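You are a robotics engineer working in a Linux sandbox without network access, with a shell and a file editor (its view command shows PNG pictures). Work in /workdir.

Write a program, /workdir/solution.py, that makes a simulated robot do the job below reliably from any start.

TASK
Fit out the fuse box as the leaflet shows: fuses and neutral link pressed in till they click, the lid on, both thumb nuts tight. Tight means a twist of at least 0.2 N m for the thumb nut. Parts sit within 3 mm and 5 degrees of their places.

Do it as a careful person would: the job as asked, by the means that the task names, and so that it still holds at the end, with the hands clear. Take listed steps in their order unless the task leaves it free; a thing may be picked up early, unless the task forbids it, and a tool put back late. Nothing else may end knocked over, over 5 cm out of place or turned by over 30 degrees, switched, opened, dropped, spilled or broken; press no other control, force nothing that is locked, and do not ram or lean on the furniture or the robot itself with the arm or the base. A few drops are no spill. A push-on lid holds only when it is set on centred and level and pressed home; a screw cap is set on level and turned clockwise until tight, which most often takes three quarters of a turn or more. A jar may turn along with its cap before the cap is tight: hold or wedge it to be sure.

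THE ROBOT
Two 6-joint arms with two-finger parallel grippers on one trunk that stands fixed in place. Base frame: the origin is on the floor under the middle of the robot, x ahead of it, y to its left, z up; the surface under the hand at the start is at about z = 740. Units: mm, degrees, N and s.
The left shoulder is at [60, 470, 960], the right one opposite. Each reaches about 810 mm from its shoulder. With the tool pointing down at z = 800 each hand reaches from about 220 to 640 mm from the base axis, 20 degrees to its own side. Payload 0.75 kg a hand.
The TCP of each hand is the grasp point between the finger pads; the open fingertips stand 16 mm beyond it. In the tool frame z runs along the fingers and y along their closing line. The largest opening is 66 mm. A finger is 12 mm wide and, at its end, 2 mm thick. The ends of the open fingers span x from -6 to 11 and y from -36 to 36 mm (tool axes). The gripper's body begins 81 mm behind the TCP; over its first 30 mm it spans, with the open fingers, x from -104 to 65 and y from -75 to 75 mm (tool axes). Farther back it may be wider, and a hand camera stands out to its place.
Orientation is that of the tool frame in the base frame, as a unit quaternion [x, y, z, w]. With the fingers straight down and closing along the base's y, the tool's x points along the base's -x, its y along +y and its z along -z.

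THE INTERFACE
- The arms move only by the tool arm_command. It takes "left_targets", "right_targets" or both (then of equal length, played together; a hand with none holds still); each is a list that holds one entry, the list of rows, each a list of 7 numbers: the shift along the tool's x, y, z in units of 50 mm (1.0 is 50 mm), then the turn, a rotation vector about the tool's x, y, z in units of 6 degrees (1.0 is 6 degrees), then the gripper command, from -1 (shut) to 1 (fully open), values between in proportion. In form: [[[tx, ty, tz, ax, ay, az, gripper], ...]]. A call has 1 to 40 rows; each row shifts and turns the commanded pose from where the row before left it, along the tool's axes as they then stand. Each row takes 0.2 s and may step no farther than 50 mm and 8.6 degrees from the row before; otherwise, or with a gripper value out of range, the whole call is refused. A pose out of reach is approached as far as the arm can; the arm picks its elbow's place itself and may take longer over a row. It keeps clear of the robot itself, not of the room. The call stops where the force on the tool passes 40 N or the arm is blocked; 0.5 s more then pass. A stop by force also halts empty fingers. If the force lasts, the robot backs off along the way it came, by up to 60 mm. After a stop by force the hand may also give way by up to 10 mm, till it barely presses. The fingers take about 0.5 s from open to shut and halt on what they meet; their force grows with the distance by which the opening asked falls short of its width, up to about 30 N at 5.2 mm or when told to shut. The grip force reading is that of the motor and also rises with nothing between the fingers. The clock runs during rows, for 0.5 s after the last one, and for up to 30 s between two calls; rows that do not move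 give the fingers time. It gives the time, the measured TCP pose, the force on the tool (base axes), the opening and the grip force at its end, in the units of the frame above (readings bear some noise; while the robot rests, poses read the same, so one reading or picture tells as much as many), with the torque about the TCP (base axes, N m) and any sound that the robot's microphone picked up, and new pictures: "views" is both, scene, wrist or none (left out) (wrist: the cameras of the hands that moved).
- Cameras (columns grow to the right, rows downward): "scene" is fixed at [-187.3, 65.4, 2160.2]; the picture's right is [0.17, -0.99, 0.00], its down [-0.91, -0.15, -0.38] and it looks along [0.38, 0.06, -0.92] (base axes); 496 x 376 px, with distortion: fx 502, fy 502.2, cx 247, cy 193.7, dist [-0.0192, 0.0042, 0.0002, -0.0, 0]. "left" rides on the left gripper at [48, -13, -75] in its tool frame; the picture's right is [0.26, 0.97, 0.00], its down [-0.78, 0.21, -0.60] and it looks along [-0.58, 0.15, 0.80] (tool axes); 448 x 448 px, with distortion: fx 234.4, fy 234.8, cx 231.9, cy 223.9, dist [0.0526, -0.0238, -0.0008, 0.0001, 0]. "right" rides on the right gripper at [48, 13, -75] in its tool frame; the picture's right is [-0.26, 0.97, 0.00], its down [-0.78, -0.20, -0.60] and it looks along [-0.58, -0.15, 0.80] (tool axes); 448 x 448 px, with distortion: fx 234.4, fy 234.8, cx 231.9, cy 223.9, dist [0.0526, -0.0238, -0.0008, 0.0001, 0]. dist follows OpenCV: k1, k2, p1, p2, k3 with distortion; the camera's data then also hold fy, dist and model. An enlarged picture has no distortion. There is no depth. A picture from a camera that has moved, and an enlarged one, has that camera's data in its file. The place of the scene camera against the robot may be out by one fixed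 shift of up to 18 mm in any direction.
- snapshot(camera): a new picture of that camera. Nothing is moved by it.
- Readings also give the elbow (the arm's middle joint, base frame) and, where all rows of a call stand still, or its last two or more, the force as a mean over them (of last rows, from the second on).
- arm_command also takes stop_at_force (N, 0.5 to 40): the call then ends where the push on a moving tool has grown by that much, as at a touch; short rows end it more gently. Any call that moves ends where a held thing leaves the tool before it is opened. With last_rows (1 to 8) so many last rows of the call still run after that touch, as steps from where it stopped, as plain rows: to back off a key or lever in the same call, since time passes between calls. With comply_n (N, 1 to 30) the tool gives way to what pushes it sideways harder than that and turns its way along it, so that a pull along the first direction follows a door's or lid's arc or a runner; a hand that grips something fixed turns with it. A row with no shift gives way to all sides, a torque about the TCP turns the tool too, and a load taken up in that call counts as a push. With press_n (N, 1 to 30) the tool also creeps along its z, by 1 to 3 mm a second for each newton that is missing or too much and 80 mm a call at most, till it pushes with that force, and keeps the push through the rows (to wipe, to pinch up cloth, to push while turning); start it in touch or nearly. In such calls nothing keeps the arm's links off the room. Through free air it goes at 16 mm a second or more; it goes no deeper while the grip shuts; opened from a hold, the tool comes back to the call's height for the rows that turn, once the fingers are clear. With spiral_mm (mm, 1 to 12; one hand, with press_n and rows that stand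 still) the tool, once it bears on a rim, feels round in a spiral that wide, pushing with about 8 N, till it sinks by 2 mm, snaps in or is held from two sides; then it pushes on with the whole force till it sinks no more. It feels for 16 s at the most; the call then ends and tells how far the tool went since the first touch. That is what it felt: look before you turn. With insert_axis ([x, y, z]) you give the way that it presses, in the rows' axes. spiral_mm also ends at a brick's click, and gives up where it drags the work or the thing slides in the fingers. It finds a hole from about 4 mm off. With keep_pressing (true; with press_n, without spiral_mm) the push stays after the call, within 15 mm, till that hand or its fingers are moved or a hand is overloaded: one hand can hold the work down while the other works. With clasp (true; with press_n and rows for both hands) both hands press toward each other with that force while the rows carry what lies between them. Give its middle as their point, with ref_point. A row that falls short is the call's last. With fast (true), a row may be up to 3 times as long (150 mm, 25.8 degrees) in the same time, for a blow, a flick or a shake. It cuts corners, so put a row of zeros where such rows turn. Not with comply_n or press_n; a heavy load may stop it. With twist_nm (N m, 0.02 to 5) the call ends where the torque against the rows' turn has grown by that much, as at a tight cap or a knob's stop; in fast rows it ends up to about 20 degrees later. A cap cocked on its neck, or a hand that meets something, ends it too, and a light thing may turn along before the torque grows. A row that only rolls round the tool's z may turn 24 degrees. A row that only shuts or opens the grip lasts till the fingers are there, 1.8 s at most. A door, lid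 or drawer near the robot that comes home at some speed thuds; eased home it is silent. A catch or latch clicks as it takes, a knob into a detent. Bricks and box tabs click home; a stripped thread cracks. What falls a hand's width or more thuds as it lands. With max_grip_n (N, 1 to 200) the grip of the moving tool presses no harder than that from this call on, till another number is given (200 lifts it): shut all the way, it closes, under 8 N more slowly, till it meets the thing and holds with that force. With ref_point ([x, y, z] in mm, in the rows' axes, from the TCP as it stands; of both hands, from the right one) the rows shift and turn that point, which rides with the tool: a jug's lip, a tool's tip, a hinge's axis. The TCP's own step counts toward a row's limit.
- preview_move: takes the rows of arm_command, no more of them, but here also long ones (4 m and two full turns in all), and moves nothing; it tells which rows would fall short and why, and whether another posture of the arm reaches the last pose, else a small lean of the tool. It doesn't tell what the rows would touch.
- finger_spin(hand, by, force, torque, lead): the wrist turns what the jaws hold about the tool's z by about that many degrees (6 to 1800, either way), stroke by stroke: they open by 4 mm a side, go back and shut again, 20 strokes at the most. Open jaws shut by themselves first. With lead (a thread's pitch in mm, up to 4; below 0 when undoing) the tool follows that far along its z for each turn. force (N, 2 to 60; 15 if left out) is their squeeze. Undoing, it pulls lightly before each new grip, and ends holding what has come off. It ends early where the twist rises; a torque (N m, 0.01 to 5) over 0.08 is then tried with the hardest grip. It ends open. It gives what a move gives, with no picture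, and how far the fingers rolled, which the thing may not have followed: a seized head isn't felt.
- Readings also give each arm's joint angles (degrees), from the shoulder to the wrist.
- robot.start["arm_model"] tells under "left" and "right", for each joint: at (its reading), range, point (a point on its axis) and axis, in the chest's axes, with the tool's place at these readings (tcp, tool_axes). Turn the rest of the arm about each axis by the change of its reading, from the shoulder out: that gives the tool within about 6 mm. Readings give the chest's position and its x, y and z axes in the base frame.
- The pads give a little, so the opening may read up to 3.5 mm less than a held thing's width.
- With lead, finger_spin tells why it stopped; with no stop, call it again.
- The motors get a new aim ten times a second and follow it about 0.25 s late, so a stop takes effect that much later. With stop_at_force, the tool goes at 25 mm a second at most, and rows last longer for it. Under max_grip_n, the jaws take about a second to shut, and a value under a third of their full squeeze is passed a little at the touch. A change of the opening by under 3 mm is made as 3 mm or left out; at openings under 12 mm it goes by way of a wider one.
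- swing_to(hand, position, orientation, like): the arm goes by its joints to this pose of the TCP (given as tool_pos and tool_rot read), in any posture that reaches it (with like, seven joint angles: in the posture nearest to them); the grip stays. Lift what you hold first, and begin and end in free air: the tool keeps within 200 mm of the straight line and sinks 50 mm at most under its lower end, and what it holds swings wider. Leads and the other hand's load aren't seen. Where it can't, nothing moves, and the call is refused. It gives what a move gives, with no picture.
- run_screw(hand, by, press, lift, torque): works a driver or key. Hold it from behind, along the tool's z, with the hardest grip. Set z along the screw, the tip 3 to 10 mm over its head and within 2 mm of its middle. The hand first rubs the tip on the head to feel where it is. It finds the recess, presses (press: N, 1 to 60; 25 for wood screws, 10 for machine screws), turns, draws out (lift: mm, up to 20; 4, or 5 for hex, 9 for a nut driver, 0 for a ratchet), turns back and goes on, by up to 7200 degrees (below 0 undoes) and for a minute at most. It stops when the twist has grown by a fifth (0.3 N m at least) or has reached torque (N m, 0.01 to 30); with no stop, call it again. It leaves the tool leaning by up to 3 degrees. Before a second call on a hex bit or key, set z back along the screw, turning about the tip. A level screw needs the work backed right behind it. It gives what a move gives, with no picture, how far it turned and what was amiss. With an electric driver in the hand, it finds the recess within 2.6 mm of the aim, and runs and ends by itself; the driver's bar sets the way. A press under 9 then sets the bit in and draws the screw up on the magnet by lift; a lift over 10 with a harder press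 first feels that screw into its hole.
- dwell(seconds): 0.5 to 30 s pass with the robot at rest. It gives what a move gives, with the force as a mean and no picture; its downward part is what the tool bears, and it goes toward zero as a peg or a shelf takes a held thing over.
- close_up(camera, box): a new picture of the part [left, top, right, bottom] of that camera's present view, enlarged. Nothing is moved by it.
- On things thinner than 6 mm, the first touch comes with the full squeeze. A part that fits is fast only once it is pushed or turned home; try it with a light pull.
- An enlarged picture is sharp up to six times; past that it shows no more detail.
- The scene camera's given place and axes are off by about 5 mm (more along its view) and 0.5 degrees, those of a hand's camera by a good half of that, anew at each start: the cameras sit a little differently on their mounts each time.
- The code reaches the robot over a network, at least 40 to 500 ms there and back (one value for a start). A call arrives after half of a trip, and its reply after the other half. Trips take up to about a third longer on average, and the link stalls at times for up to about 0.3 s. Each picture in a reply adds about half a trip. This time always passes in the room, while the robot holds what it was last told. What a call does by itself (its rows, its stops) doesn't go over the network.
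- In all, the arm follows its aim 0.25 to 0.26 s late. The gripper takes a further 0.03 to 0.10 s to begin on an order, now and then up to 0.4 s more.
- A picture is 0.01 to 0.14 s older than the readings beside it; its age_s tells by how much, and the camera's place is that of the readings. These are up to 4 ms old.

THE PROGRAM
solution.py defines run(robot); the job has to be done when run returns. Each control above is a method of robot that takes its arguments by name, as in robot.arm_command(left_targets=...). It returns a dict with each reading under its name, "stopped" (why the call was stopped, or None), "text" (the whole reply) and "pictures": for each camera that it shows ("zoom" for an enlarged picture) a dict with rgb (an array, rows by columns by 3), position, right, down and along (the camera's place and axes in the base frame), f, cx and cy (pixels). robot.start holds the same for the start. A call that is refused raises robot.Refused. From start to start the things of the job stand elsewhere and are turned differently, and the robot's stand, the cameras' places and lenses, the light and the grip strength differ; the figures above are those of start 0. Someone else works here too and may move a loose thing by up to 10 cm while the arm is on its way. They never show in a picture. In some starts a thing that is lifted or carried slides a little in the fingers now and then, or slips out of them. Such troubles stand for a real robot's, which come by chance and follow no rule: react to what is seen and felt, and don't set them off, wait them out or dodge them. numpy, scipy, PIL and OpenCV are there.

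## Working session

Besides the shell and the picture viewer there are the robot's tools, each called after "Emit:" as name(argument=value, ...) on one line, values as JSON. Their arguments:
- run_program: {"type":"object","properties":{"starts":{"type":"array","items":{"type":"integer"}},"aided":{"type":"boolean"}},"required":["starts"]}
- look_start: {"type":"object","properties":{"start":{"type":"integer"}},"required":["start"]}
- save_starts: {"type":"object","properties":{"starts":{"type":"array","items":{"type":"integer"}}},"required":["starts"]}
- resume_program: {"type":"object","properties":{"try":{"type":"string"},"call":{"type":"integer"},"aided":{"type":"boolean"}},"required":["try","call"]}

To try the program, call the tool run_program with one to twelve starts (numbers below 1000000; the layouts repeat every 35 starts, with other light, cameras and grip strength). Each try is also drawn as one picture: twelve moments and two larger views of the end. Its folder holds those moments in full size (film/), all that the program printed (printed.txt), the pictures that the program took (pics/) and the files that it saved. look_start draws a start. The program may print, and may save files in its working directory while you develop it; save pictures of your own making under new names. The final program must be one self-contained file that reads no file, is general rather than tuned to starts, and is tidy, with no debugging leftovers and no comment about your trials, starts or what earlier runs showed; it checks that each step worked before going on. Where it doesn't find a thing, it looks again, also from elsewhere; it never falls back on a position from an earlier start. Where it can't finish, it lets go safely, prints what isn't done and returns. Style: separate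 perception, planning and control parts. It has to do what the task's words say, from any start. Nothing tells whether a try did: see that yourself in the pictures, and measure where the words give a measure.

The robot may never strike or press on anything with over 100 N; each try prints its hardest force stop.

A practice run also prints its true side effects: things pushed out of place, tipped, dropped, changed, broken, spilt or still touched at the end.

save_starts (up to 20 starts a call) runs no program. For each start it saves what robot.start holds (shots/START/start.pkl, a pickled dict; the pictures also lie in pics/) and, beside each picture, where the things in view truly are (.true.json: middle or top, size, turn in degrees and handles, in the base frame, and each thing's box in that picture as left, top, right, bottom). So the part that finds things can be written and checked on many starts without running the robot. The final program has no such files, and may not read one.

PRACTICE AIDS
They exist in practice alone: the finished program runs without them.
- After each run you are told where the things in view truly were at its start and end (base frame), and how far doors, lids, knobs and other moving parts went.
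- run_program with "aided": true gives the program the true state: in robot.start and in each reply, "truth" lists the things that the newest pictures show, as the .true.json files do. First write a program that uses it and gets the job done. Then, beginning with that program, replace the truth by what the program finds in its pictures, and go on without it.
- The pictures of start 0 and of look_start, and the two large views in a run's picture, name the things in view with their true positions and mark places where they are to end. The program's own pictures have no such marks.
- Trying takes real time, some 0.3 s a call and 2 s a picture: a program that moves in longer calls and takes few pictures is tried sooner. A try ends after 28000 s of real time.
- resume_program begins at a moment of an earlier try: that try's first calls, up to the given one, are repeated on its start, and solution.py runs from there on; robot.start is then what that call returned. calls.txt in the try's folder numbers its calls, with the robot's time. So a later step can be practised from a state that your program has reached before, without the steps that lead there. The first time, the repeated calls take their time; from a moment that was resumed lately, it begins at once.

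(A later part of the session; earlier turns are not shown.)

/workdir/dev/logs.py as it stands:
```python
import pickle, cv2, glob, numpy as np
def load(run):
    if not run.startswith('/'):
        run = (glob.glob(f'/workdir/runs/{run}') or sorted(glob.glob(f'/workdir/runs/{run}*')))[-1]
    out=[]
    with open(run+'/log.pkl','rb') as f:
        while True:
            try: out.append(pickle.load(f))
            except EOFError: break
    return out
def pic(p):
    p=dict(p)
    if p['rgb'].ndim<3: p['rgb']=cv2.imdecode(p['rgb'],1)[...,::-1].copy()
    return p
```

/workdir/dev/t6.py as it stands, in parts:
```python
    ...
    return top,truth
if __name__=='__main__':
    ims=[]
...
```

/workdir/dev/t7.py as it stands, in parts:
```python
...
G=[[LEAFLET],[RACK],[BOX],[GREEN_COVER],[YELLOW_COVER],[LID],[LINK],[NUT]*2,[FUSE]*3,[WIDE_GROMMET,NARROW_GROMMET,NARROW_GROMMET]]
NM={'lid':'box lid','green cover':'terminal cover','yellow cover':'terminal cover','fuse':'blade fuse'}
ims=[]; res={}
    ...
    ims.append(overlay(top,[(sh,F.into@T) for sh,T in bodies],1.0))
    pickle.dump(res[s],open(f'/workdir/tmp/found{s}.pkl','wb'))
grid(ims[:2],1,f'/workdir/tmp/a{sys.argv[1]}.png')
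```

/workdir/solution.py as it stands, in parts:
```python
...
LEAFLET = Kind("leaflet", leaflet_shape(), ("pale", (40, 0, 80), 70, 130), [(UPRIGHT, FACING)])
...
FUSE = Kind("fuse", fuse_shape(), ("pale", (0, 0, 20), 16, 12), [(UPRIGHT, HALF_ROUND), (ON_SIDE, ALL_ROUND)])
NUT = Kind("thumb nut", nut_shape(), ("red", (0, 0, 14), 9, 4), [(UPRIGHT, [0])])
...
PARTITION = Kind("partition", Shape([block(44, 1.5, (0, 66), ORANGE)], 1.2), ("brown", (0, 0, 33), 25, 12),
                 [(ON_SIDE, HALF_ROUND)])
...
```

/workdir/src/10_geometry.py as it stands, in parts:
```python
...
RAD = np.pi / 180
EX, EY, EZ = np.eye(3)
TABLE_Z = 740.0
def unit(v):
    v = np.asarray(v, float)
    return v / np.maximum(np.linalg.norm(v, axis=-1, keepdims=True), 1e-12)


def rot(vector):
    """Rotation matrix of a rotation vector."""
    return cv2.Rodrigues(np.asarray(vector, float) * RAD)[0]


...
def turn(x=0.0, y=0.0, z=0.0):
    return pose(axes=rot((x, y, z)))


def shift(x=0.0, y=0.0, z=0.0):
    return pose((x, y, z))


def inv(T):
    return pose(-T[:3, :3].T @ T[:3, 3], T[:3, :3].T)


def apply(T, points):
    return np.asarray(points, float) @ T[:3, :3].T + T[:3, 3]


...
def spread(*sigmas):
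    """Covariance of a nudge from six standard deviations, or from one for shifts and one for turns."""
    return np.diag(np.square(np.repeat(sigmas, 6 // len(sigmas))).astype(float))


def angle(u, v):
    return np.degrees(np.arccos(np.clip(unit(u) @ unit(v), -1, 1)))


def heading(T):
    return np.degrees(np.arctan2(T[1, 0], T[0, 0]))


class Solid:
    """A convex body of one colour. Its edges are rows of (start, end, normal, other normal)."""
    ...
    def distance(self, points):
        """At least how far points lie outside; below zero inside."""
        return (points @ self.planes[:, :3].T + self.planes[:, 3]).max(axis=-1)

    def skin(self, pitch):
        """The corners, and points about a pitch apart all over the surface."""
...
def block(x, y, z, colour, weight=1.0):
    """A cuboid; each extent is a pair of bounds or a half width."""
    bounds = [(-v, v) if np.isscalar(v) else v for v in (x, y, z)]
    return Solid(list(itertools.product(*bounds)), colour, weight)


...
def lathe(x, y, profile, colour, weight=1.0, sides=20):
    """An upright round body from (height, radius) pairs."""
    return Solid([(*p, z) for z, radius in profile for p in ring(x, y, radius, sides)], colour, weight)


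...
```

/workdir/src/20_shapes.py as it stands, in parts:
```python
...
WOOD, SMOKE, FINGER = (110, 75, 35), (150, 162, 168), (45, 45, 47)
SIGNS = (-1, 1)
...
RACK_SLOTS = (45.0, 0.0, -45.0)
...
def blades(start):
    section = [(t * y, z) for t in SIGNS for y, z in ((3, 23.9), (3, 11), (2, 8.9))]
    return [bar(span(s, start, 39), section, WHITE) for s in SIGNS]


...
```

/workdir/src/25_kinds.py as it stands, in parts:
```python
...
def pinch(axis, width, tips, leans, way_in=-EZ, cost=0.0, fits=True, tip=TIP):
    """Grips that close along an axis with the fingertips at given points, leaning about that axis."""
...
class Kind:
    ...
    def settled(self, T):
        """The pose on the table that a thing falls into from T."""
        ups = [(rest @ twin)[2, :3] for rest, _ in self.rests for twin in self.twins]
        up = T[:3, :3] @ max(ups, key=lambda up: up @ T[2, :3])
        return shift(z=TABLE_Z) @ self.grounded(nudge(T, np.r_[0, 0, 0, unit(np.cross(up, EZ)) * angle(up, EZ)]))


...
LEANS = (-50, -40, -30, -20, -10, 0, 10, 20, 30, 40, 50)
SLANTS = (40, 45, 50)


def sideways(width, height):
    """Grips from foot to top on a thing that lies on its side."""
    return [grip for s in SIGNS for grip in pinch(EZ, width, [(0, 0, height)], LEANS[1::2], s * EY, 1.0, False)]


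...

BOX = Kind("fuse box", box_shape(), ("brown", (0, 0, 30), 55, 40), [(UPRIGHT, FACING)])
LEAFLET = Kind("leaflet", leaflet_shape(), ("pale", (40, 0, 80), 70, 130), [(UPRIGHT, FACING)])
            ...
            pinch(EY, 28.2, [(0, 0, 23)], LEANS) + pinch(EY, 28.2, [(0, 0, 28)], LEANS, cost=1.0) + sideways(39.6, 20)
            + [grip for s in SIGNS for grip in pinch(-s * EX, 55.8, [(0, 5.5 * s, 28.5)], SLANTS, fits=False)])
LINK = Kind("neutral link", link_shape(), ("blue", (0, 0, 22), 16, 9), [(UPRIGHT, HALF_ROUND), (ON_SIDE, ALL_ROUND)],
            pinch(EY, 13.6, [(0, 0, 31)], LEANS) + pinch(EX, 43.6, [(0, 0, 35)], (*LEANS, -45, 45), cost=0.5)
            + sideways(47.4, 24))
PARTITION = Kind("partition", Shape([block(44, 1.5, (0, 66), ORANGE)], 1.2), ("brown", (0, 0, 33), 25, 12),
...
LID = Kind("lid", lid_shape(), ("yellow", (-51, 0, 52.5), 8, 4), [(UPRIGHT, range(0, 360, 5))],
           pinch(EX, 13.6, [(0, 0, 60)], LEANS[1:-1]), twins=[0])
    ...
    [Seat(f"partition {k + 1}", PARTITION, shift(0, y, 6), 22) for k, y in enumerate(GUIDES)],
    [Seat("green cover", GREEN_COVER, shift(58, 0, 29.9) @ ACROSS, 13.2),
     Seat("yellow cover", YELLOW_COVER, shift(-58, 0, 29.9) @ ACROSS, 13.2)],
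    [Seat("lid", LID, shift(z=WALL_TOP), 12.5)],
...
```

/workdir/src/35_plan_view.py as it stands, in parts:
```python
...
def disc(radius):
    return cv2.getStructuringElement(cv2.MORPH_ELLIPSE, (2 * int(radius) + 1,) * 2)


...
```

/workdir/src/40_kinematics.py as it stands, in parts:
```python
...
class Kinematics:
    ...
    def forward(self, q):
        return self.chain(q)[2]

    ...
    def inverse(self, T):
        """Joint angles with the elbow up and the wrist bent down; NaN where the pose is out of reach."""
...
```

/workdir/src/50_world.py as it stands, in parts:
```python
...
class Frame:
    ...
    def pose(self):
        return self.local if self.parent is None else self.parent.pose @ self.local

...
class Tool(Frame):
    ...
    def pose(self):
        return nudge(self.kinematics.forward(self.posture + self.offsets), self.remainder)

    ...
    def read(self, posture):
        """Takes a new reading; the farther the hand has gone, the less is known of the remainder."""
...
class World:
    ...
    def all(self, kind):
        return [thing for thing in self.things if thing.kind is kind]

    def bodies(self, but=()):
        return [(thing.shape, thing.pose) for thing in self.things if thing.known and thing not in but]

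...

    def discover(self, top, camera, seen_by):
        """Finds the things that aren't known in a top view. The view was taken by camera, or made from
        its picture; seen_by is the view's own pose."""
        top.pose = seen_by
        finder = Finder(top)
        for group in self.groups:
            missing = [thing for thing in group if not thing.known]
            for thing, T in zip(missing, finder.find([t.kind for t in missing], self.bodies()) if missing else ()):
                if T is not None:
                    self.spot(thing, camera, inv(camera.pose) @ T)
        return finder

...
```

```bash
cd /workdir; python3 - <<'E'
s=open('/workdir/src/50_world.py').read()
s=s.replace('''    def discover(self, top, camera, seen_by):
        """Finds the things that aren't known in a top view. The view was taken by camera, or made from
        its picture; seen_by is the view's own pose."""
        top.pose = seen_by
        finder''','''    def discover(self, top, camera):
        """Looks for the things that aren't known in a top view that was made from a camera's pictures."""
        finder''')
open('/workdir/src/50_world.py','w').write(s)
E
cat > src/55_planner.py <<'E'


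# =====================================================================================
# Planning: which hand takes a thing by which grip, where it puts it, and by what path.
# =====================================================================================

SIDES = ("left", "right")
DOWN = np.diag([-1.0, 1.0, -1.0])
MARGINS = np.array([1, 3, 6, 10, 16])
FINGER_COSTS, BODY_COSTS = np.array([np.inf, 5, 1.5, 0.3, 0, 0]), np.array([np.inf, np.inf, 12, 3, 1, 0])
MOVE_COST = 8.0


class Gripper:
    """The room that a gripper takes, in the tool's frame."""

    SECTIONS = ((16, -3, 10, 0, 2), (-25, -15, 18, 3, 18.5), (-52, -25, 30, 6, 26), (-81, -25, 30, 7, 26))
    BODY = [block((39, 58), 23, (-84, -65), FINGER), block((-104, 65), 75, (-111, -81), FINGER),
            block((-118, 65), 75, (-150, -100), FINGER), block(50, 50, (-245, -150), FINGER)]

    def __init__(self):
        finger = self.fingers(0)
        self.finger = np.vstack([finger[0].skin(5), finger[1].skin(11), finger[2].skin(15)])
        body = np.vstack([solid.skin(22) for solid in self.BODY])
        self.body = body[np.min([solid.distance(body) for solid in self.BODY], axis=0) > -1]

    def fingers(self, gap):
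        return [Solid([(x, s * (gap / 2 + y), z) for z, x0, x1, y0, y1 in pair for x in (x0, x1) for y in (y0, y1)], FINGER)
                for s in (1, -1) for pair in zip(self.SECTIONS, self.SECTIONS[1:])]

    def finger_points(self, gap):
        one = self.finger + (0, gap / 2, 0)
        return np.vstack([one, one * (1, -1, 1)])

    def points(self, gap):
        return np.vstack([self.finger_points(gap), self.body])

    def solids(self, gap):
        return self.fingers(gap) + self.BODY


GRIPPER = Gripper()


class Terrain:
    """The heights over the table of (solids, pose) pairs, widened by each of the margins."""

    CORNER, SIZE = np.array([-200.0, -1000.0]), np.array([1200, 2000])

    def __init__(self, bodies):
        self.heights = np.zeros(self.SIZE, np.int16)
        for solids, T in bodies:
            for solid in solids:
                self.draw(solid, shift(*-self.CORNER, -TABLE_Z) @ T)
        layers = [self.heights]
        for more in np.diff(MARGINS, prepend=0):
            layers.append(cv2.dilate(layers[-1], disc(more)) + np.int16(more))
        self.layers = np.stack(layers[1:], axis=-1).reshape(-1, len(MARGINS))

    def draw(self, solid, T):
        corners = apply(T, solid.points)
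        cells = np.clip(corners[:, :2].round().astype(np.int32), 0, self.SIZE - 1).astype(np.int32)
        low, high = cells.min(axis=0), cells.max(axis=0) + 1
        mask = cv2.fillConvexPoly(np.zeros(high - low, np.uint8), cv2.convexHull((cells - low)[:, ::-1].copy()), 1)
        x, y = np.ogrid[low[0]:high[0], low[1]:high[1]]
        top = np.full(mask.shape, corners[:, 2].max())
        for a, b, c, d in solid.planes @ inv(T):
            if c > 0.3:
                top = np.minimum(top, -(a * x + b * y + d) / c)
        window = self.heights[low[0]:high[0], low[1]:high[1]]
        window[:] = np.maximum(window, np.round(top) * mask)

    def level(self, poses, points):
        """For each pose, how many of the margins all of its points keep."""
        poses = np.reshape(shift(*-self.CORNER, -TABLE_Z) @ poses, (-1, 4, 4)).astype(np.float32)
        points, levels = np.c_[points, np.ones(len(points))].T.astype(np.float32), [np.zeros(0, int)]
        for first in range(0, len(poses), 500):
            x, y, z = (poses[first:first + 500, k] @ points for k in range(3))
            cells = (np.clip(x + 0.5, 0, self.SIZE[0] - 1).astype(np.int32) * self.SIZE[1]
                     + np.clip(y + 0.5, 0, self.SIZE[1] - 1).astype(np.int32))
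            levels.append((self.layers[cells] <= z[..., None]).all(axis=1).sum(axis=1))
        return np.concatenate(levels)

    def room(self, places):
        """How far places on the table are from anything that stands on it."""
        distances = cv2.distanceTransform((self.heights == 0).astype(np.uint8), cv2.DIST_L2, 5)
        return distances[tuple((places - self.CORNER).astype(int).T)]


def strain(q):
    """The cost of postures: it grows toward the ends of the joints' ranges and is infinite close to them."""
    values = np.stack([q[..., 1], -q[..., 1], -q[..., 2], q[..., 2], np.abs(q[..., 3]), -q[..., 4], q[..., 4],
                       np.abs(q[..., 5])], axis=-1)
    easy, limit = np.array([(50, 64), (70, 95), (-62, -33), (150, 168), (70, 150), (-32, -14), (105, 120), (125, 163)]).T
    share = np.maximum((values - easy) / (limit - easy), 0)
    return np.where(np.all(share <= 1, axis=-1), 4 * np.square(share).sum(axis=-1), np.inf)


class Move:
    """A hand carries a thing by a grip to a target pose: its seat, a place on the table, or one in the air,
    where the other hand takes it over by the grip onward."""

    def __init__(self, cost, side, grip, target, final=False, onward=None):
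        self.cost, self.side, self.grip, self.target, self.final, self.onward = cost, side, grip, target, final, onward


class Planner:
    def __init__(self, world, arms):
        self.world, self.arms = world, arms
        self.stands = [([lathe(*arm.shoulder[:2], ((TABLE_Z, 100), (arm.shoulder[2] + 60, 100)), FINGER)], np.eye(4))
                       for arm in arms.values()]

    def terrain(self, but=(), more=()):
        return Terrain([(shape.solids, T) for shape, T in self.world.bodies(but)] + self.stands + list(more))

    def tool_costs(self, side, tools, gaps, terrain, rise=40.0):
        """The cost of standing at tool poses, and of rising from them, with the fingers open by gaps."""
        arm = self.arms[side]
        costs = strain(arm.inverse(tools))
        costs[~np.isfinite(arm.inverse(shift(z=rise) @ tools)[:, 2])] = np.inf
        alive = np.isfinite(costs)
        costs[alive] += BODY_COSTS[terrain.level(tools[alive], GRIPPER.body)]
        for gap in np.unique(gaps):
            alive = np.isfinite(costs) & (gaps == gap)
            costs[alive] += FINGER_COSTS[terrain.level(tools[alive], GRIPPER.finger_points(gap))]
        return costs

    def hold_costs(self, side, poses, grips, terrain, fitting=False):
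        """The cost of holding a thing at each pose (rows) by each grip (columns)."""
        tools = np.asarray(poses)[:, None] @ np.array([grip.pose for grip in grips])
        lean = np.degrees(np.arccos(np.clip(-tools[..., 2, 2], -1, 1)))
        own = np.array([grip.cost if grip.fits or not fitting else np.inf for grip in grips])
        costs = np.where((np.abs(tools[..., 2, 1]) < 0.2) & (lean < 63), own + (1 + fitting) * (lean / 33) ** 2, np.inf)
        gaps = np.array([grip.to_leave if fitting else grip.to_take for grip in grips])
        alive = np.isfinite(costs)
        costs[alive] += self.tool_costs(side, tools[alive], np.broadcast_to(gaps, alive.shape)[alive], terrain)
        return costs

    def spare_places(self, kind, terrain, count=24):
        """Poses on free parts of the table, as near as may be to where both hands reach, and their costs."""
        spots = np.array(list(itertools.product(np.arange(200.0, 620, 10), np.arange(-400.0, 640, 10))))
        spare = terrain.room(spots) - np.abs(kind.shape.points[:, :2]).max() * 1.1
        inland = np.array([cv2.pointPolygonTest(self.world.table, tuple(spot), True) for spot in spots])
        costs = np.where((spare > 15) & (inland > kind.shape.radius), 30 / np.maximum(spare, 1), np.inf)
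        order = costs + np.abs(spots[:, 1]) / 100 + np.abs(spots[:, 0] - 300) / 150
        poses, pose_costs = [], []
        for _ in range(count):
            best = np.argmin(order)
            if np.isfinite(order[best]):
                order[np.linalg.norm(spots - spots[best], axis=1) < 42] = np.inf
                for (rest, _), yaw in itertools.product(kind.rests, range(0, 360, 30)):
                    middle = apply(rest, kind.shape.centre) * (1, 1, 0)
                    poses.append(shift(*spots[best], TABLE_Z) @ turn(z=yaw) @ pose(-middle) @ rest)
                    pose_costs.append(costs[best])
        return np.reshape(poses, (-1, 4, 4)), np.array(pose_costs)

    def next_move(self, thing, seat, terrain, held=None, direct_only=False):
        """The first move of the cheapest way to bring a thing to its seat, or None.
        held is the (side, grip) by which it is held already."""
        grips = thing.kind.grips
        goals = [self.world.box.pose @ seat.pose @ twin for twin in thing.kind.twins]
        if held:
            takes = {side: np.array([0 if (side, grip) == held else np.inf for grip in grips]) for side in SIDES}
        else:
            takes = {side: self.hold_costs(side, [thing.pose], grips, terrain)[0] for side in SIDES}
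        fits = {side: self.hold_costs(side, goals, grips, terrain, fitting=True) for side in SIDES}
        moves = self.cheapest(takes, fits, grips, goals, final=True)
        if not direct_only and not (moves and moves[0].cost < 2 * MOVE_COST + 4):
            moves += (self.handover if thing.kind is PARTITION else self.relay)(thing.kind, takes, fits, terrain)
        return min(moves, key=lambda move: move.cost, default=None)

    @staticmethod
    def cheapest(takes, leaves, grips, targets, final=False):
        """The best move of each hand that has one, the cheapest first."""
        moves = []
        for side in SIDES:
            total = takes[side] + leaves[side] + MOVE_COST
            if total.size and np.isfinite(total.min()):
                target, grip = np.unravel_index(total.argmin(), total.shape)
                moves.append(Move(total.min(), side, grips[grip], targets[target], final))
        return sorted(moves, key=lambda move: move.cost)

    def relay(self, kind, takes, fits, terrain):
        """Moves to a place on the table from which the seat is reached in one or two more."""
        places, place_costs = self.spare_places(kind, terrain)
        if not len(places):
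            return []
        holds = {side: self.hold_costs(side, places, kind.grips, terrain) for side in SIDES}
        onward = {side: fits[side].min(axis=0) for side in SIDES}
        for _ in range(2):
            to_go = place_costs + MOVE_COST + np.min([(holds[side] + onward[side]).min(axis=1) for side in SIDES], axis=0)
            leaves = {side: holds[side] + to_go[:, None] for side in SIDES}
            onward = {side: np.minimum(onward[side], leaves[side].min(axis=0)) for side in SIDES}
        return self.cheapest(takes, leaves, kind.grips, places)

    def handover(self, kind, takes, fits, terrain):
        """Moves to a place in the air, where the other hand takes the thing over."""
        places = np.array([shift(x, y, TABLE_Z + 150) @ turn(z=yaw) @ turn(y=pitch) for x in (260, 330) for y in (-50, 0, 50)
                           for yaw in range(0, 360, 30) for pitch in (-20, -10, 0, 10, 20)])
        holds = {side: self.hold_costs(side, places, kind.grips, terrain) for side in SIDES}
        ways = np.array([grip.pose[:3, 2] for grip in kind.grips])
        moves = []
        for giver, taker in (SIDES, SIDES[::-1]):
            ends = takes[giver][:, None] + fits[taker].min(axis=0) + np.where(ways @ ways.T < 0.35, 0, np.inf)
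            pairs = np.argwhere(np.isfinite(ends))
            between_ends = holds[giver][:, pairs[:, 0]] + holds[taker][:, pairs[:, 1]]
            totals = ends[tuple(pairs.T)] + between_ends.min(axis=0) + 2 * MOVE_COST
            for k in np.argsort(totals)[:np.isfinite(totals).sum()]:
                first, second = (kind.grips[index] for index in pairs[k])
                if self.hands_apart(first, second):
                    moves.append(Move(totals[k], giver, first, places[between_ends[:, k].argmin()], onward=second))
                    break
        return moves

    @staticmethod
    def hands_apart(first, second):
        for one, other in ((first, second), (second, first)):
            T = inv(other.pose) @ one.pose
            body, fingers = apply(T, GRIPPER.body), apply(T, GRIPPER.finger_points(one.to_take))
            if any(solid.distance(body).min() < 18 for solid in GRIPPER.BODY):
                return False
            if any(solid.distance(fingers).min() < 9 for solid in GRIPPER.solids(other.to_take)):
                return False
        return True

    def viewpoints(self, side, mount, point, distance, terrain):
        """Tool poses from which the hand's camera has a point above the fingers in its picture, the best first."""
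        away = unit((point - self.arms[side].shoulder) * (1, 1, 0))
        sight = unit(mount[:3, 2] + 0.8 * EZ)
        tools, costs = [], []
        for outward, yaw, raised in itertools.product((0, 20, 40), range(0, 360, 30), (0, 15, 30)):
            R = rot(outward * np.cross(away, EZ)) @ rot(yaw * EZ) @ DOWN @ rot(raised * EY)
            tools.append(pose(point - R @ (mount[:3, 3] + distance * sight), R))
            costs.append((angle(R @ sight, -EZ) / 25) ** 2 + (angle(R[:, 2], -EZ) / 40) ** 2)
        tools = np.array(tools)
        costs = np.array(costs) + self.tool_costs(side, tools, np.full(len(tools), 66), terrain, 0)
        costs[terrain.level(tools, GRIPPER.points(66)) < len(MARGINS)] = np.inf
        return tools[np.argsort(costs)[:np.isfinite(costs).sum()]]

    def raised(self, side, q, rise):
        """The posture with the tool higher by rise, and drawn toward the shoulder if need be."""
        arm = self.arms[side]
        T = arm.forward(q)
        inward = unit((arm.shoulder - T[:3, 3]) * (1, 1, 0))
        for pull in range(0, 200, 10) if rise > 0 else ():
            higher = arm.inverse(pose(pull * inward + rise * EZ) @ T)
            if higher[2] > min(q[2], 35) and higher[4] > 8 and np.abs(higher - q)[[3, 5]].max() < 70:
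                return np.clip(higher, arm.range[:, 0] + 5, arm.range[:, 1] - 5)
        return q

    def path(self, side, first, last, points, terrain):
        """Postures, a row apart, that lead points on the tool clear of the terrain."""
        arm = self.arms[side]
        lowest = [apply(arm.forward(q), points)[:, 2].min() - TABLE_Z for q in (first, last)]
        needed = terrain.level(arm.forward(np.array([first, last])), points).min()
        best = (-1, None)
        for height in (0, 75, 130, 170, 220, 300):
            corners = [first, self.raised(side, first, height - lowest[0]), self.raised(side, last, height - lowest[1]), last]
            fine = np.vstack([np.linspace(a, b, 2 + int(4 * np.abs(b - a).max())) for a, b in zip(corners, corners[1:])])
            tools = arm.forward(fine)
            turns = Rotation.from_matrix(tools[:, :3, :3])
            rows = np.cumsum(np.r_[0, np.maximum(np.linalg.norm(np.diff(tools[:, :3, 3], axis=0), axis=1) / 32,
                                                 (turns[1:] * turns[:-1].inv()).magnitude() / RAD / 5.8)])
            level = terrain.level(tools[np.unique(np.searchsorted(rows, np.arange(0, rows[-1], 0.3)))], points).min(initial=needed)
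            if level > best[0]:
                steps = np.r_[0.35, 0.7, np.ones(max(int(np.ceil(rows[-1])) - 2, 0)), 0.65, 0.3]
                marks = np.cumsum(steps) / steps.sum() * rows[-1]
                best = (level, np.array([np.interp(marks, rows, joint) for joint in fine.T]).T)
            if level >= needed:
                break
        return best[1]
E
cat > dev/t10.py <<'E'
from core import *
import time
start=load('007_start0')[0][3]
arms={s:Kinematics(start,s) for s in SIDES}
print(len(GRIPPER.finger),len(GRIPPER.body))
def world_from_truth(s):
    st=pickle.load(open(f'/workdir/shots/{s}/start.pkl','rb'))
    truth=json.load(open(f'/workdir/shots/{s}/pics/000_scene.true.json'))
    return truth
W=world_from_truth(0); print(str(W)[:600])
E
python3 dev/t10.py; for s in $(seq 0 19); do python3 -c "
import json,glob
n=set()
for f in glob.glob('/workdir/shots/$s/pics/*.true.json'):
    d=json.load(open(f)); d=d['things'] if isinstance(d,dict) else d
    n|={(t['name'],tuple(t['centre'])) for t in d}
print($s,len(n),end='; ')"; done
```

```text
247 290
{'time_s': 0.0, 'things': [{'name': 'wide grommet', 'centre': [249.0, 221.0, 753.0], 'size': [54.0, 18.0, 26.0], 'yaw': 95.0, 'tilt': 0, 'foot_top_z': [740.0, 765.0], 'box': [205, 233, 224, 243]}, {'name': 'narrow grommet', 'centre': [536.0, 386.0, 753.0], 'size': [38.0, 18.0, 26.0], 'yaw': -31.0, 'tilt': 0, 'foot_top_z': [740.0, 765.0], 'box': [174, 138, 187, 152]}, {'name': 'narrow grommet', 'centre': [240.0, 114.0, 753.0], 'size': [38.0, 18.0, 26.0], 'yaw': -75.0, 'tilt': 0, 'foot_top_z': [740.0, 765.0], 'box': [243, 243, 256, 252]}, {'name': 'partition', 'centre': [513.0, 58.0, 779.0], 'si
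0 16; 1 15; 2 16; 3 16; 4 15; 5 16; 6 16; 7 15; 8 15; 9 16; 10 16; 11 15; 12 16; 13 15; 14 16; 15 15; 16 15; 17 16; 18 16; 19 15; 
```

```bash
cd /workdir; cat > dev/t10.py <<'E'
from core import *
import time
start=load('007_start0')[0][3]
arms={s:Kinematics(start,s) for s in SIDES}
KN={k.name:k for g in SEARCH_ORDER for k in g}
def world_from(s):
    W=World(); items=[]
    if os.path.exists(f'/workdir/tmp/found{s}.pkl'):
        items=pickle.load(open(f'/workdir/tmp/found{s}.pkl','rb')); b=items[2][1]
        off=np.array([423.4,98+50*round((b[1,3]-103)/50)])-b[:2,3]
        items=[(n,shift(*off)@T) for n,T in items]
    else:
        tr={}
        for f in glob.glob(f'/workdir/shots/{s}/pics/*.true.json'):
            for t in json.load(open(f))['things']: tr[t['name'],tuple(t['centre'])]=t
        P=np.array([t['centre'] for t in tr.values() if t['name']=='partition']).mean(0)
        items=[('rack',shift(P[0],P[1],740)),('fuse box',shift(423.4,98+50*round((P[1]+235-98)/50),740))]
        for t in tr.values():
            n=t['name']; c=t['centre']
            if n=='partition': continue
            n={'box lid':'lid','blade fuse':'fuse','terminal cover':'green cover' if c[1]>200 else 'yellow cover'}.get(n,n)
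            k=KN[n]; R=turn(z=t['yaw']+(90 if n in('lid','leaflet','fuse','neutral link') else 0))@k.rests[-1 if t['tilt']>45 else 0][0]
            m=apply(R,k.shape.centre if n!='leaflet' else (96,0,0))
            items.append((n,shift(c[0]-m[0],c[1]-m[1],740)@R))
    for n,T in items:
        th=[t for t in W.all(KN[n]) if not t.known][0]; th.put(None,th.kind.settled(T),spread(1,1)); th.known=True
    for p,y in zip(W.all(PARTITION),RACK_SLOTS): p.put(W.rack,shift(0,y,6),spread(1,1)); p.known=True
    W.table=np.array([(180,-400),(900,-400),(900,760),(180,760)],np.float32)
    return W
def lean(T): 
    return np.sign(T[2,0])*angle(T[:3,2],-EZ)
if __name__=='__main__':
  for s in map(int,sys.argv[1:]):
    W=world_from(s); P=Planner(W,arms); t0=time.time(); out=[]; n=0
    for seat in sum(STEPS,[]):
        cands=[t for t in W.all(seat.kind) if t.known and t.seat is None]
        if not cands: out.append(seat.name[:9]+':none'); continue
        opts=[(P.next_move(t,seat,P.terrain([t])),t) for t in cands[:1]]
        m,t=opts[0]; txt=seat.name.replace('grommet','g').replace('partition','p').replace('thumb ','').replace('neutral ','').replace(' cover','')+':'
        held=None
        while m is not None:
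            n+=1; txt+=f"{m.side[0].upper()}{m.cost:.0f}({lean(t.pose@m.grip.pose):.0f},{lean(m.target@m.grip.pose):.0f})"
            t.put(None,m.target,spread(1,1))
            if m.final: break
            held=(SIDES[m.side=='left'],m.onward) if m.onward else None
            txt+='^' if held else '>'
            m=P.next_move(t,seat,P.terrain([t]),held)
        if m is None: txt+='FAIL'
        t.put(W.box,seat.pose,spread(1,1)); t.seat=seat; out.append(txt)
    print(s,'box y %.0f'%W.box.pose[1,3],'%.0fs'%(time.time()-t0),n,'moves',' '.join(out),flush=True)
E
export OMP_NUM_THREADS=1; (python3 dev/t10.py 0 1 2 3 > tmp/o1 2>&1 &  python3 dev/t10.py 8 9 10 12 > tmp/o2 2>&1; wait); cat tmp/o1 tmp/o2
```

```text
0 box y 248 7s 24 moves far left g:L10(-0,0) far right g:L8(-0,-0) near g:L8(0,-0) fuse L1:L22(40,-50)>L8(0,0) fuse L2:L32(-0,0)>R22(-45,45)>L10(0,0) fuse L3:R23(-45,45)>L10(0,0) link:R21(40,-50)>L8(0,0) p 1:L14(20,20) p 2:L19(20,20) p 3:R30(50,30)^L14(40,20) green:L8(10,10) yellow:R17(0,0)>L8(10,10) lid:L8(0,0) far nut:R22(-15,-15)>L11(0,-0) near nut:R22(-0,0)>L11(0,0)
1 box y 98 9s 26 moves far left g:L10(10,10) far right g:L19(-20,-20) near g:L8(-0,0) fuse L1:R32(-0,0)>R21(40,-50)>L8(0,0) fuse L2:L22(40,-50)>L10(0,0) fuse L3:R32(0,0)>L22(-45,45)>L10(0,0) link:R33(0,0)>R22(40,-50)>L8(10,10) p 1:R33(50,40)^L15(30,20) p 2:R30(50,40)^L15(30,20) p 3:R21(20,20) green:L10(10,10) yellow:R19(-0,0)>L11(-20,-20) lid:L8(0,0) far nut:R22(-0,0)>L11(0,-0) near nut:R11(-0,0)
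2 box y 198 8s 23 moves far left g:L8(-0,-0) far right g:L8(-0,-0) near g:L8(-0,0) fuse L1:R21(-45,45)>L8(0,0) fuse L2:L22(-45,45)>L10(0,0) fuse L3:R22(-45,45)>L10(0,0) link:R21(40,-50)>L8(0,0) p 1:L20(20,20) p 2:R30(50,40)^L15(30,20) p 3:R30(50,40)^L15(30,20) green:L8(10,10) yellow:R17(0,0)>L8(10,10) lid:L8(0,0) far nut:R24(-30,-30)>L11(0,-0) near nut:L12(0,0)
3 box y 248 7s 22 moves far left g:L8(0,-0) far right g:L8(-0,0) near g:L11(-20,-20) fuse L1:FAIL fuse L2:L32(-0,0)>R22(-45,45)>L10(0,-0) fuse L3:L21(-45,45)>L10(0,-0) link:R36(0,0)>L21(-45,45)>L8(0,-0) p 1:L14(20,20) p 2:L19(20,20) p 3:R30(50,30)^L14(40,20) green:L8(10,10) yellow:L16(-20,-20) lid:L8(-0,-0) far nut:R22(-0,0)>L11(0,-0) near nut:R22(-0,0)>L11(0,-0)
8 box y 148 11s 29 moves far left g:L8(0,-0) far right g:L17(-10,-10) near g:L9(-10,-10) fuse L1:R31(-0,0)>R21(40,-50)>L8(0,0) fuse L2:R32(-0,0)>R22(40,-50)>L10(0,0) fuse L3:R32(0,0)>L22(-45,45)>L10(0,0) link:R33(-20,-20)>L22(-45,45)>L8(0,0) p 1:R32(-60,-40)^L14(40,20) p 2:R30(50,40)^L15(30,20) p 3:R30(50,40)^L15(30,20) green:L9(10,10) yellow:R18(0,0)>L9(-10,-10) lid:L8(0,0) far nut:R22(-15,-15)>L11(0,-0) near nut:R22(0,0)>L11(0,-0)
9 box y 248 5s 19 moves far left g:L11(-20,-20) far right g:L9(-10,-10) near g:L8(0,0) fuse L1:L19(-20,-20) fuse L2:FAIL fuse L3:L27(-40,50)>L10(-10,-10) link:L24(40,-50)>L8(0,0) p 1:L14(20,20) p 2:L19(20,20) p 3:R30(50,30)^L14(40,20) green:L9(10,10) yellow:R18(-10,-10)>L8(10,10) lid:L8(-0,0) far nut:R22(-15,-15)>L11(0,0) near nut:L11(0,0)
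10 box y 198 7s 20 moves far left g:L9(-0,0) far right g:L9(-0,0) near g:L8(0,-0) fuse L1:R23(-45,45)>L8(0,0) fuse L2:R23(40,-50)>L10(0,0) fuse L3:L10(-0,0) link:R21(40,-50)>L8(0,0) p 1:L21(20,20) p 2:R30(50,40)^L15(30,20) p 3:R30(50,40)^L15(30,20) green:L8(10,10) yellow:R18(-0,0)>L8(10,10) lid:L8(-0,0) far nut:FAIL near nut:L12(-0,-0)
12 box y 98 8s 23 moves far left g:L20(0,-0) far right g:L12(-20,-20) near g:L9(-10,-10) fuse L1:R22(40,-50)>L8(0,0) fuse L2:R33(0,0)>L22(-45,45)>L10(-10,-10) fuse L3:L10(-0,0) link:R22(40,-50)>L8(10,10) p 1:R33(-50,-30)^L15(40,20) p 2:R30(50,40)^L15(30,20) p 3:R21(20,20) green:L10(0,0) yellow:R20(-0,0)>L11(-30,-30) lid:L8(0,0) far nut:R22(-0,0)>L11(0,-0) near nut:R11(-0,0)
```

```bash
cd /workdir; cat > dev/t11.py <<'E'
from t10 import *
for s,kind,i in ((3,FUSE,0),(9,FUSE,1),(10,NUT,0)):
    W=world_from(s); P=Planner(W,arms); t=W.all(kind)[i]; ter=P.terrain([t])
    print(s,apply(t.pose,t.shape.centre),'x axis',t.pose[:3,0],'z axis',t.pose[:3,2],'leaflet',W.all(LEAFLET)[0].pose[:2,3],heading(W.all(LEAFLET)[0].pose))
    for side in SIDES:
        for g in kind.grips:
            T=t.pose@g.pose
            if abs(T[2,1])>.2 or T[2,2]>-.4: continue
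            q=arms[side].inverse(T)
            if np.isfinite(q[2]) and q[2]>25: print('  ',side,g.width,'lean %.0f'%lean(T),q.round(0),'strain %.1f'%strain(q),'up %.0f'%arms[side].inverse(shift(z=40)@T)[2],ter.level(T,GRIPPER.body),ter.level(T,GRIPPER.finger_points(g.to_take)))
E
python3 dev/t11.py | head -70
```

```text
3 [630.25 -61.31 754.5 ] x axis [-0.94 -0.34  0.  ] z axis [-0.34  0.94 -0.  ] leaflet [607.84 245.58] 1.0073554848180262
   right 39.6 lean 40 [  39.   63.   53.  -26.   29. -142.] strain 4.5 up 53 [1] [2]
   right 39.6 lean -40 [ 39.  63.  50. -25.  31.  36.] strain 4.3 up 51 [0] [2]
9 [ 666.55 -144.64  754.5 ] x axis [-0.46  0.89  0.  ] z axis [0.89 0.46 0.  ] leaflet [626.43 150.43] 2.0601742225447546
10 [580.38 137.98 750.05] x axis [ 1.   -0.02 -0.  ] z axis [0. 0. 1.] leaflet [643.37 206.43] -4.013057079790778
   left 27 lean 45 [ 42.  51.  82. -71.  29. -80.] strain 0.1 up 83 [0] [1]
   left 27 lean -45 [ 42.  51.  81. -69.  29.  97.] strain 0.1 up 82 [1] [1]
   left 27 lean 30 [  39.   52.   71.  -31.   37. -121.] strain 0.1 up 71 [3] [3]
   left 27 lean -30 [ 38.  53.  69. -30.  38.  58.] strain 0.1 up 69 [4] [3]
   left 27 lean 15 [  36.   59.   52.  -10.   57. -141.] strain 2.7 up 52 [5] [3]
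   left 27 lean -15 [ 35.  60.  49. -10.  59.  38.] strain 2.8 up 48 [5] [3]
   left 27 lean 45 [ 47.  63.  55. -52.  61. -78.] strain 3.9 up 56 [0] [0]
   left 27 lean -45 [ 46.  63.  54. -51.  61. 101.] strain 3.7 up 56 [0] [1]
   left 27 lean 30 [ 42.  62.  49. -32.  62. -95.] strain 3.9 up 49 [0] [3]
   left 27 lean -30 [ 42.  63.  48. -32.  63.  84.] strain 4.2 up 48 [3] [3]
   left 27 lean 15 [  38.   66.   37.  -14.   71. -110.] strain inf up 36 [2] [3]
   left 27 lean -15 [ 37.  67.  34. -14.  73.  69.] strain inf up 33 [4] [3]
   left 27 lean -15 [ 28.  66.  36.  14.  71. -67.] strain inf up 35 [5] [3]
   left 27 lean 15 [ 28.  65.  39.  14.  70. 112.] strain inf up 38 [1] [3]
   left 27 lean -30 [ 24.  61.  51.  32.  60. -82.] strain 3.2 up 51 [4] [3]
   left 27 lean 30 [23. 61. 52. 33. 59. 97.] strain 2.9 up 52 [0] [3]
   left 27 lean -45 [  19.   61.   58.   53.   58. -100.] strain 2.7 up 59 [2] [2]
   left 27 lean 45 [19. 62. 58. 53. 57. 79.] strain 2.8 up 60 [0] [2]
   left 27 lean -15 [ 30.  60.  50.   9.  58. -35.] strain 2.6 up 49 [4] [3]
   left 27 lean 15 [ 30.  58.  53.   9.  56. 144.] strain 2.8 up 52 [5] [3]
   left 27 lean -30 [ 27.  52.  70.  29.  36. -54.] strain 0.1 up 70 [5] [3]
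   left 27 lean 30 [ 27.  51.  72.  30.  35. 124.] strain 0.0 up 72 [1] [3]
   left 27 lean -45 [ 24.  50.  82.  71.  27. -97.] strain 0.3 up 83 [0] [2]
   left 27 lean 45 [24. 50. 83. 73. 27. 80.] strain 0.4 up 84 [0] [2]
   left 27 lean -15 [33. 58. 54. -1. 53.  2.] strain 1.5 up 53 [4] [3]
   left 27 lean 15 [  33.   56.   57.   -1.   52. -178.] strain inf up 57 [3] [3]
   left 27 lean -30 [33. 49. 76. -2. 25.  3.] strain 0.6 up 76 [4] [3]
   left 27 lean 30 [  33.   49.   78.   -2.   24. -177.] strain inf up 78 [1] [2]
   left 27 lean -45 [  33.   47.   89. -132.    2.  134.] strain inf up 90 [0] [1]
   left 27 lean 45 [  33.   47.   91. -152.    3.  -26.] strain inf up 92 [0] [0]
```

```bash
cd /workdir; python3 - <<'E'
s=open('/workdir/src/25_kinds.py').read()
s=s.replace('''    return [grip for s in SIGNS for grip in pinch(EZ, width, [(0, 0, height)], LEANS[1::2], s * EY, 1.0, False)]
''','''    return [grip for s in SIGNS for grip in pinch(EZ, width, [(0, 0, height)], LEANS, s * EY, 1.0, False)]


def endways(width, y, z, leans, cost):
    """Grips on the two ends of a thing, beside its blades. At a lean of 90 they come straight at its side."""
    return [grip for s in SIGNS for grip in pinch(-s * EX, width, [(0, s * y, z)], leans, cost=cost, fits=False)]
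''')
s=s.replace('''            + [grip for s in SIGNS for grip in pinch(-s * EX, 55.8, [(0, 5.5 * s, 28.5)], SLANTS, fits=False)])''','''            + endways(55.8, 5.5, 28.5, (40, 45, 50), 0.0) + endways(55.8, 8, 24, [70], 3.0)
            + endways(55.8, 8, 13, [110], 3.0) + endways(55.8, 7, 8, (120, 130, 140), 3.0))''')
s=s.replace('''            + sideways(47.4, 24))''','''            + sideways(47.4, 24) + endways(43.6, 0, 36, (60, 75, 90), 1.0) + endways(54.4, 6, 6.5, (120, 130, 140), 4.0))''')
s=s.replace("SLANTS = (40, 45, 50)\n","")
open('/workdir/src/25_kinds.py','w').write(s)
s=open('/workdir/src/55_planner.py').read()
s=s.replace('''block((-104, 65), 75, (-111, -81), FINGER),
            block((-118, 65), 75, (-150, -100), FINGER), block(50, 50, (-245, -150), FINGER)]''','''block((-48, 65), 75, (-150, -81), FINGER),
            Solid([(x, y, z) for x, z in ((-40, -81), (-100, -92), (-118, -105), (-118, -145), (-40, -150))
                   for y in (-36, 36)], FINGER), block(50, 50, (-245, -150), FINGER)]''')
a=s.index('    def next_move'); b=s.index('    @staticmethod\n    def cheapest')
s=s[:a]+'''    def next_move(self, thing, seat, terrain, held=None, later=None):
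        """The first move of the cheapest way to bring a thing to its seat, or None. held is the (side, grip)
        by which it is held already; later is the terrain at the time of the last move, if that differs."""
        grips = thing.kind.grips
        goals = [self.world.box.pose @ seat.pose @ twin for twin in thing.kind.twins]

        def taking(ground):
            if held:
                return {side: np.array([0 if (side, grip) == held else np.inf for grip in grips]) for side in SIDES}
            return {side: self.hold_costs(side, [thing.pose], grips, ground)[0] for side in SIDES}

        later = later or terrain
        fits = {side: self.hold_costs(side, goals, grips, later, fitting=True) for side in SIDES}
        moves = self.cheapest(taking(later), fits, grips, goals, final=True)
        if not (moves and moves[0].cost < 2 * MOVE_COST):
            moves += (self.handover if thing.kind is PARTITION else self.relay)(thing.kind, taking(terrain), fits, later)
        return min(moves, key=lambda move: move.cost, default=None)

'''+s[b:]
open('/workdir/src/55_planner.py','w').write(s)
s=open('dev/t10.py').read()
s=s.replace("m,t=opts[0];","m,t=opts[0]\n        if seat.kind is NUT: m=P.next_move(t,seat,P.terrain([t]+W.all(LID)),later=P.terrain([t]))\n        pass;")
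open('dev/t10.py','w').write(s)
E
export OMP_NUM_THREADS=1; (python3 dev/t10.py 3 4 5 6 7 11 13 > tmp/o1 2>&1 &  python3 dev/t10.py 9 10 14 15 16 17 18 19 > tmp/o2 2>&1; wait); cat tmp/o1 tmp/o2 | sed 's/-0\b/0/g'
```

```text
3 box y 248 11s 21 moves far left g:L8(0,0) far right g:L8(0,0) near g:L10(-10,-10) fuse L1:FAIL fuse L2:L32(0,0)>R22(-45,45)>L10(0,0) fuse L3:L21(-45,45)>L10(0,0) link:R32(-15,-15)>L20(-50,40) p 1:L14(20,20) p 2:L19(20,20) p 3:R30(-50,-30)^L15(40,20) green:L8(10,10) yellow:L16(-20,-20) lid:L8(0,0) far nut:R22(0,0)>L11(0,0) near nut:R22(0,0)>L11(0,0)
4 box y 198 11s 25 moves far left g:L9(0,0) far right g:L11(-20,-20) near g:L25(-20,-20)>L8(0,0) fuse L1:R31(0,0)>L21(-45,45)>L8(0,0) fuse L2:R22(40,-50)>L10(0,0) fuse L3:R24(-40,50)>L10(0,0) link:R28(30,-60)>L8(0,0) p 1:L21(20,20) p 2:R30(50,40)^L15(30,20) p 3:R30(-50,-30)^L15(40,20) green:L8(10,10) yellow:R18(0,0)>L8(10,10) lid:L8(0,0) far nut:L12(0,0) near nut:R26(-30,-30)>L11(0,0)
5 box y 98 9s 24 moves far left g:L10(0,0) far right g:R21(0,0)>L12(-20,-20) near g:R15(20,20) fuse L1:R21(45,-45)>L8(0,0) fuse L2:R27(40,-50)>L10(0,0) fuse L3:R32(0,0)>R22(45,-45)>L10(0,0) link:R11(20,20) p 1:R30(-50,-30)^L15(40,20) p 2:R30(-50,-30)^L15(40,20) p 3:R21(20,20) green:L9(0,0) yellow:R20(0,0)>L11(-30,-30) lid:L8(0,0) far nut:R24(-30,-30)>L11(0,0) near nut:R11(0,0)
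6 box y 248 10s 24 moves far left g:L12(20,20) far right g:L13(-10,-10) near g:L8(0,0) fuse L1:L23(40,-50)>L8(0,0) fuse L2:L38(-20,-20)>R22(45,-45)>L10(0,0) fuse L3:R32(0,0)>R22(45,-45)>L10(0,0) link:R22(40,-50)>L8(0,0) p 1:L14(20,20) p 2:L20(20,20) p 3:R30(-50,-30)^L15(40,20) green:L8(10,10) yellow:L9(0,0) lid:L8(0,0) far nut:R22(0,0)>L11(0,0) near nut:R22(15,15)>L11(0,0)
7 box y 198 10s 24 moves far left g:L12(-10,-10) far right g:L9(-10,-10) near g:L10(10,10) fuse L1:R22(-45,45)>L8(0,0) fuse L2:L22(45,-45)>L10(0,0) fuse L3:R22(-45,45)>L10(0,0) link:R22(40,-50)>L8(0,0) p 1:L21(20,20) p 2:R30(50,40)^L15(30,20) p 3:R30(-50,-30)^L15(40,20) green:L8(10,10) yellow:R17(0,0)>L8(10,10) lid:L8(0,0) far nut:R22(0,0)>L11(0,0) near nut:R22(0,0)>L11(0,0)
11 box y 98 9s 24 moves far left g:L10(10,10) far right g:R21(-10,-10)>L12(-20,-20) near g:L8(0,0) fuse L1:R32(0,0)>R21(45,-45)>L8(0,0) fuse L2:R28(40,-50)>L10(0,0) fuse L3:R23(40,-50)>L10(0,0) link:R18(-50,40) p 1:R30(-50,-30)^L15(40,20) p 2:R30(-50,-30)^L15(40,20) p 3:R21(20,20) green:L10(-10,-10) yellow:R20(0,0)>L11(-30,-30) lid:L8(0,0) far nut:R22(15,15)>L11(0,0) near nut:R11(0,0)
13 box y 198 12s 24 moves far left g:L8(0,0) far right g:FAIL near g:FAIL fuse L1:R21(40,-50)>L8(0,0) fuse L2:L37(-20,-20)>L22(-45,45)>L10(0,0) fuse L3:L22(-45,45)>L10(0,0) link:R25(30,-60)>L8(0,0) p 1:R34(50,30)^L14(40,20) p 2:R31(-50,-30)^L14(40,20) p 3:R30(50,40)^L15(30,20) green:L8(10,10) yellow:R17(0,0)>L8(10,10) lid:L8(0,0) far nut:R24(-30,-30)>L11(0,0) near nut:L24(-30,-30)>L11(0,0)
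9 box y 248 8s 22 moves far left g:L9(-10,-10) far right g:L9(-10,-10) near g:L9(10,10) fuse L1:L16(20,20) fuse L2:R40(-30,-30)>R22(45,-45)>L10(-10,-10) fuse L3:L24(-40,50)>L10(-10,-10) link:L24(40,-50)>L8(0,0) p 1:L14(20,20) p 2:L19(20,20) p 3:R30(-50,-30)^L15(40,20) green:L9(10,10) yellow:R18(-10,-10)>L8(10,10) lid:L8(0,0) far nut:R22(-15,-15)>L11(0,0) near nut:L11(0,0)
10 box y 198 8s 21 moves far left g:L9(0,0) far right g:L9(0,0) near g:L8(0,0) fuse L1:R21(45,-45)>L8(0,0) fuse L2:R23(40,-50)>L10(0,0) fuse L3:L10(0,0) link:R21(-45,45) p 1:L21(20,20) p 2:R30(50,40)^L15(30,20) p 3:R30(-50,-30)^L15(40,20) green:L8(10,10) yellow:R18(0,0)>L8(10,10) lid:L8(0,0) far nut:L24(-15,-15)>L11(0,0) near nut:L12(0,0)
14 box y 248 9s 22 moves far left g:L9(0,0) far right g:L9(-10,-10) near g:L23(0,0)>L8(0,0) fuse L1:R21(40,-50)>L8(0,0) fuse L2:L11(0,0) fuse L3:L21(45,-45)>L10(0,0) link:R24(30,-60)>L8(0,0) p 1:L15(20,20) p 2:L21(20,20) p 3:R30(-50,-30)^L15(40,20) green:L8(10,10) yellow:L12(30,30) lid:L8(0,0) far nut:R22(-15,-15)>L11(0,0) near nut:R44(45,45)>L11(0,0)
15 box y 198 12s 26 moves far left g:L25(-20,-20)>L8(0,0) far right g:L9(-10,-10) near g:L8(0,0) fuse L1:L34(-30,-30)>L21(-45,45)>L8(0,0) fuse L2:R22(45,-45)>L10(0,0) fuse L3:L22(40,-50)>L10(0,0) link:R32(0,0)>L21(-45,45)>L8(0,0) p 1:L20(20,20) p 2:R30(50,40)^L15(30,20) p 3:R30(-50,-30)^L15(40,20) green:L9(10,10) yellow:L16(-20,-20) lid:L8(0,0) far nut:R22(0,0)>L11(0,0) near nut:R22(0,0)>L11(0,0)
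16 box y 98 9s 23 moves far left g:L10(10,10) far right g:L16(10,10) near g:L9(-10,-10) fuse L1:R22(40,-50)>L8(0,0) fuse L2:R22(-45,45)>L10(0,0) fuse L3:R22(45,-45)>L10(0,0) link:R22(40,-50)>L8(10,10) p 1:R30(-50,-30)^L15(40,20) p 2:R30(-50,-30)^L15(40,20) p 3:R21(20,20) green:L10(10,10) yellow:R20(0,0)>L11(-30,-30) lid:L8(0,0) far nut:R22(-15,-15)>L11(0,0) near nut:R11(0,0)
17 box y 148 12s 25 moves far left g:L17(10,10) far right g:L10(-10,-10) near g:L20(30,30) fuse L1:R31(10,10)>R21(45,-45)>L8(0,0) fuse L2:R23(40,-50)>L10(0,0) fuse L3:R32(0,0)>R22(45,-45)>L10(0,0) link:R29(0,0)>R19(-50,40) p 1:R30(50,40)^L15(30,20) p 2:R30(-50,-30)^L15(40,20) p 3:R30(-50,-30)^L15(40,20) green:L9(10,10) yellow:FAIL lid:L8(0,0) far nut:L27(-15,-15)>L11(0,0) near nut:R22(0,0)>L11(0,0)
18 box y 298 8s 23 moves far left g:L26(-20,-20)>L8(0,0) far right g:L10(0,0) near g:L11(10,10) fuse L1:L31(0,0)>R20(-45,45)>L8(0,0) fuse L2:R32(0,0)>R22(45,-45)>L10(0,0) fuse L3:L32(0,0)>R22(-45,45)>L10(0,0) link:R21(40,-50)>L8(0,0) p 1:L10(0,0) p 2:L11(0,0) p 3:L14(20,20) green:L10(0,0) yellow:L13(30,30) lid:L8(0,0) far nut:L22(15,15)>L11(0,0) near nut:FAIL
19 box y 248 11s 24 moves far left g:L8(0,0) far right g:L9(0,0) near g:L24(-20,-20)>L8(0,0) fuse L1:R25(40,-50)>L8(0,0) fuse L2:R32(0,0)>L21(45,-45)>L10(0,0) fuse L3:R30(-40,50)>L10(0,0) link:L19(-50,40) p 1:L19(20,20) p 2:R35(50,30)^L14(40,20) p 3:R31(-50,-30)^L14(40,20) green:L8(10,10) yellow:L11(20,20) lid:L8(0,0) far nut:L24(-30,-30)>L11(0,0) near nut:R22(-15,-15)>L11(0,0)
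```

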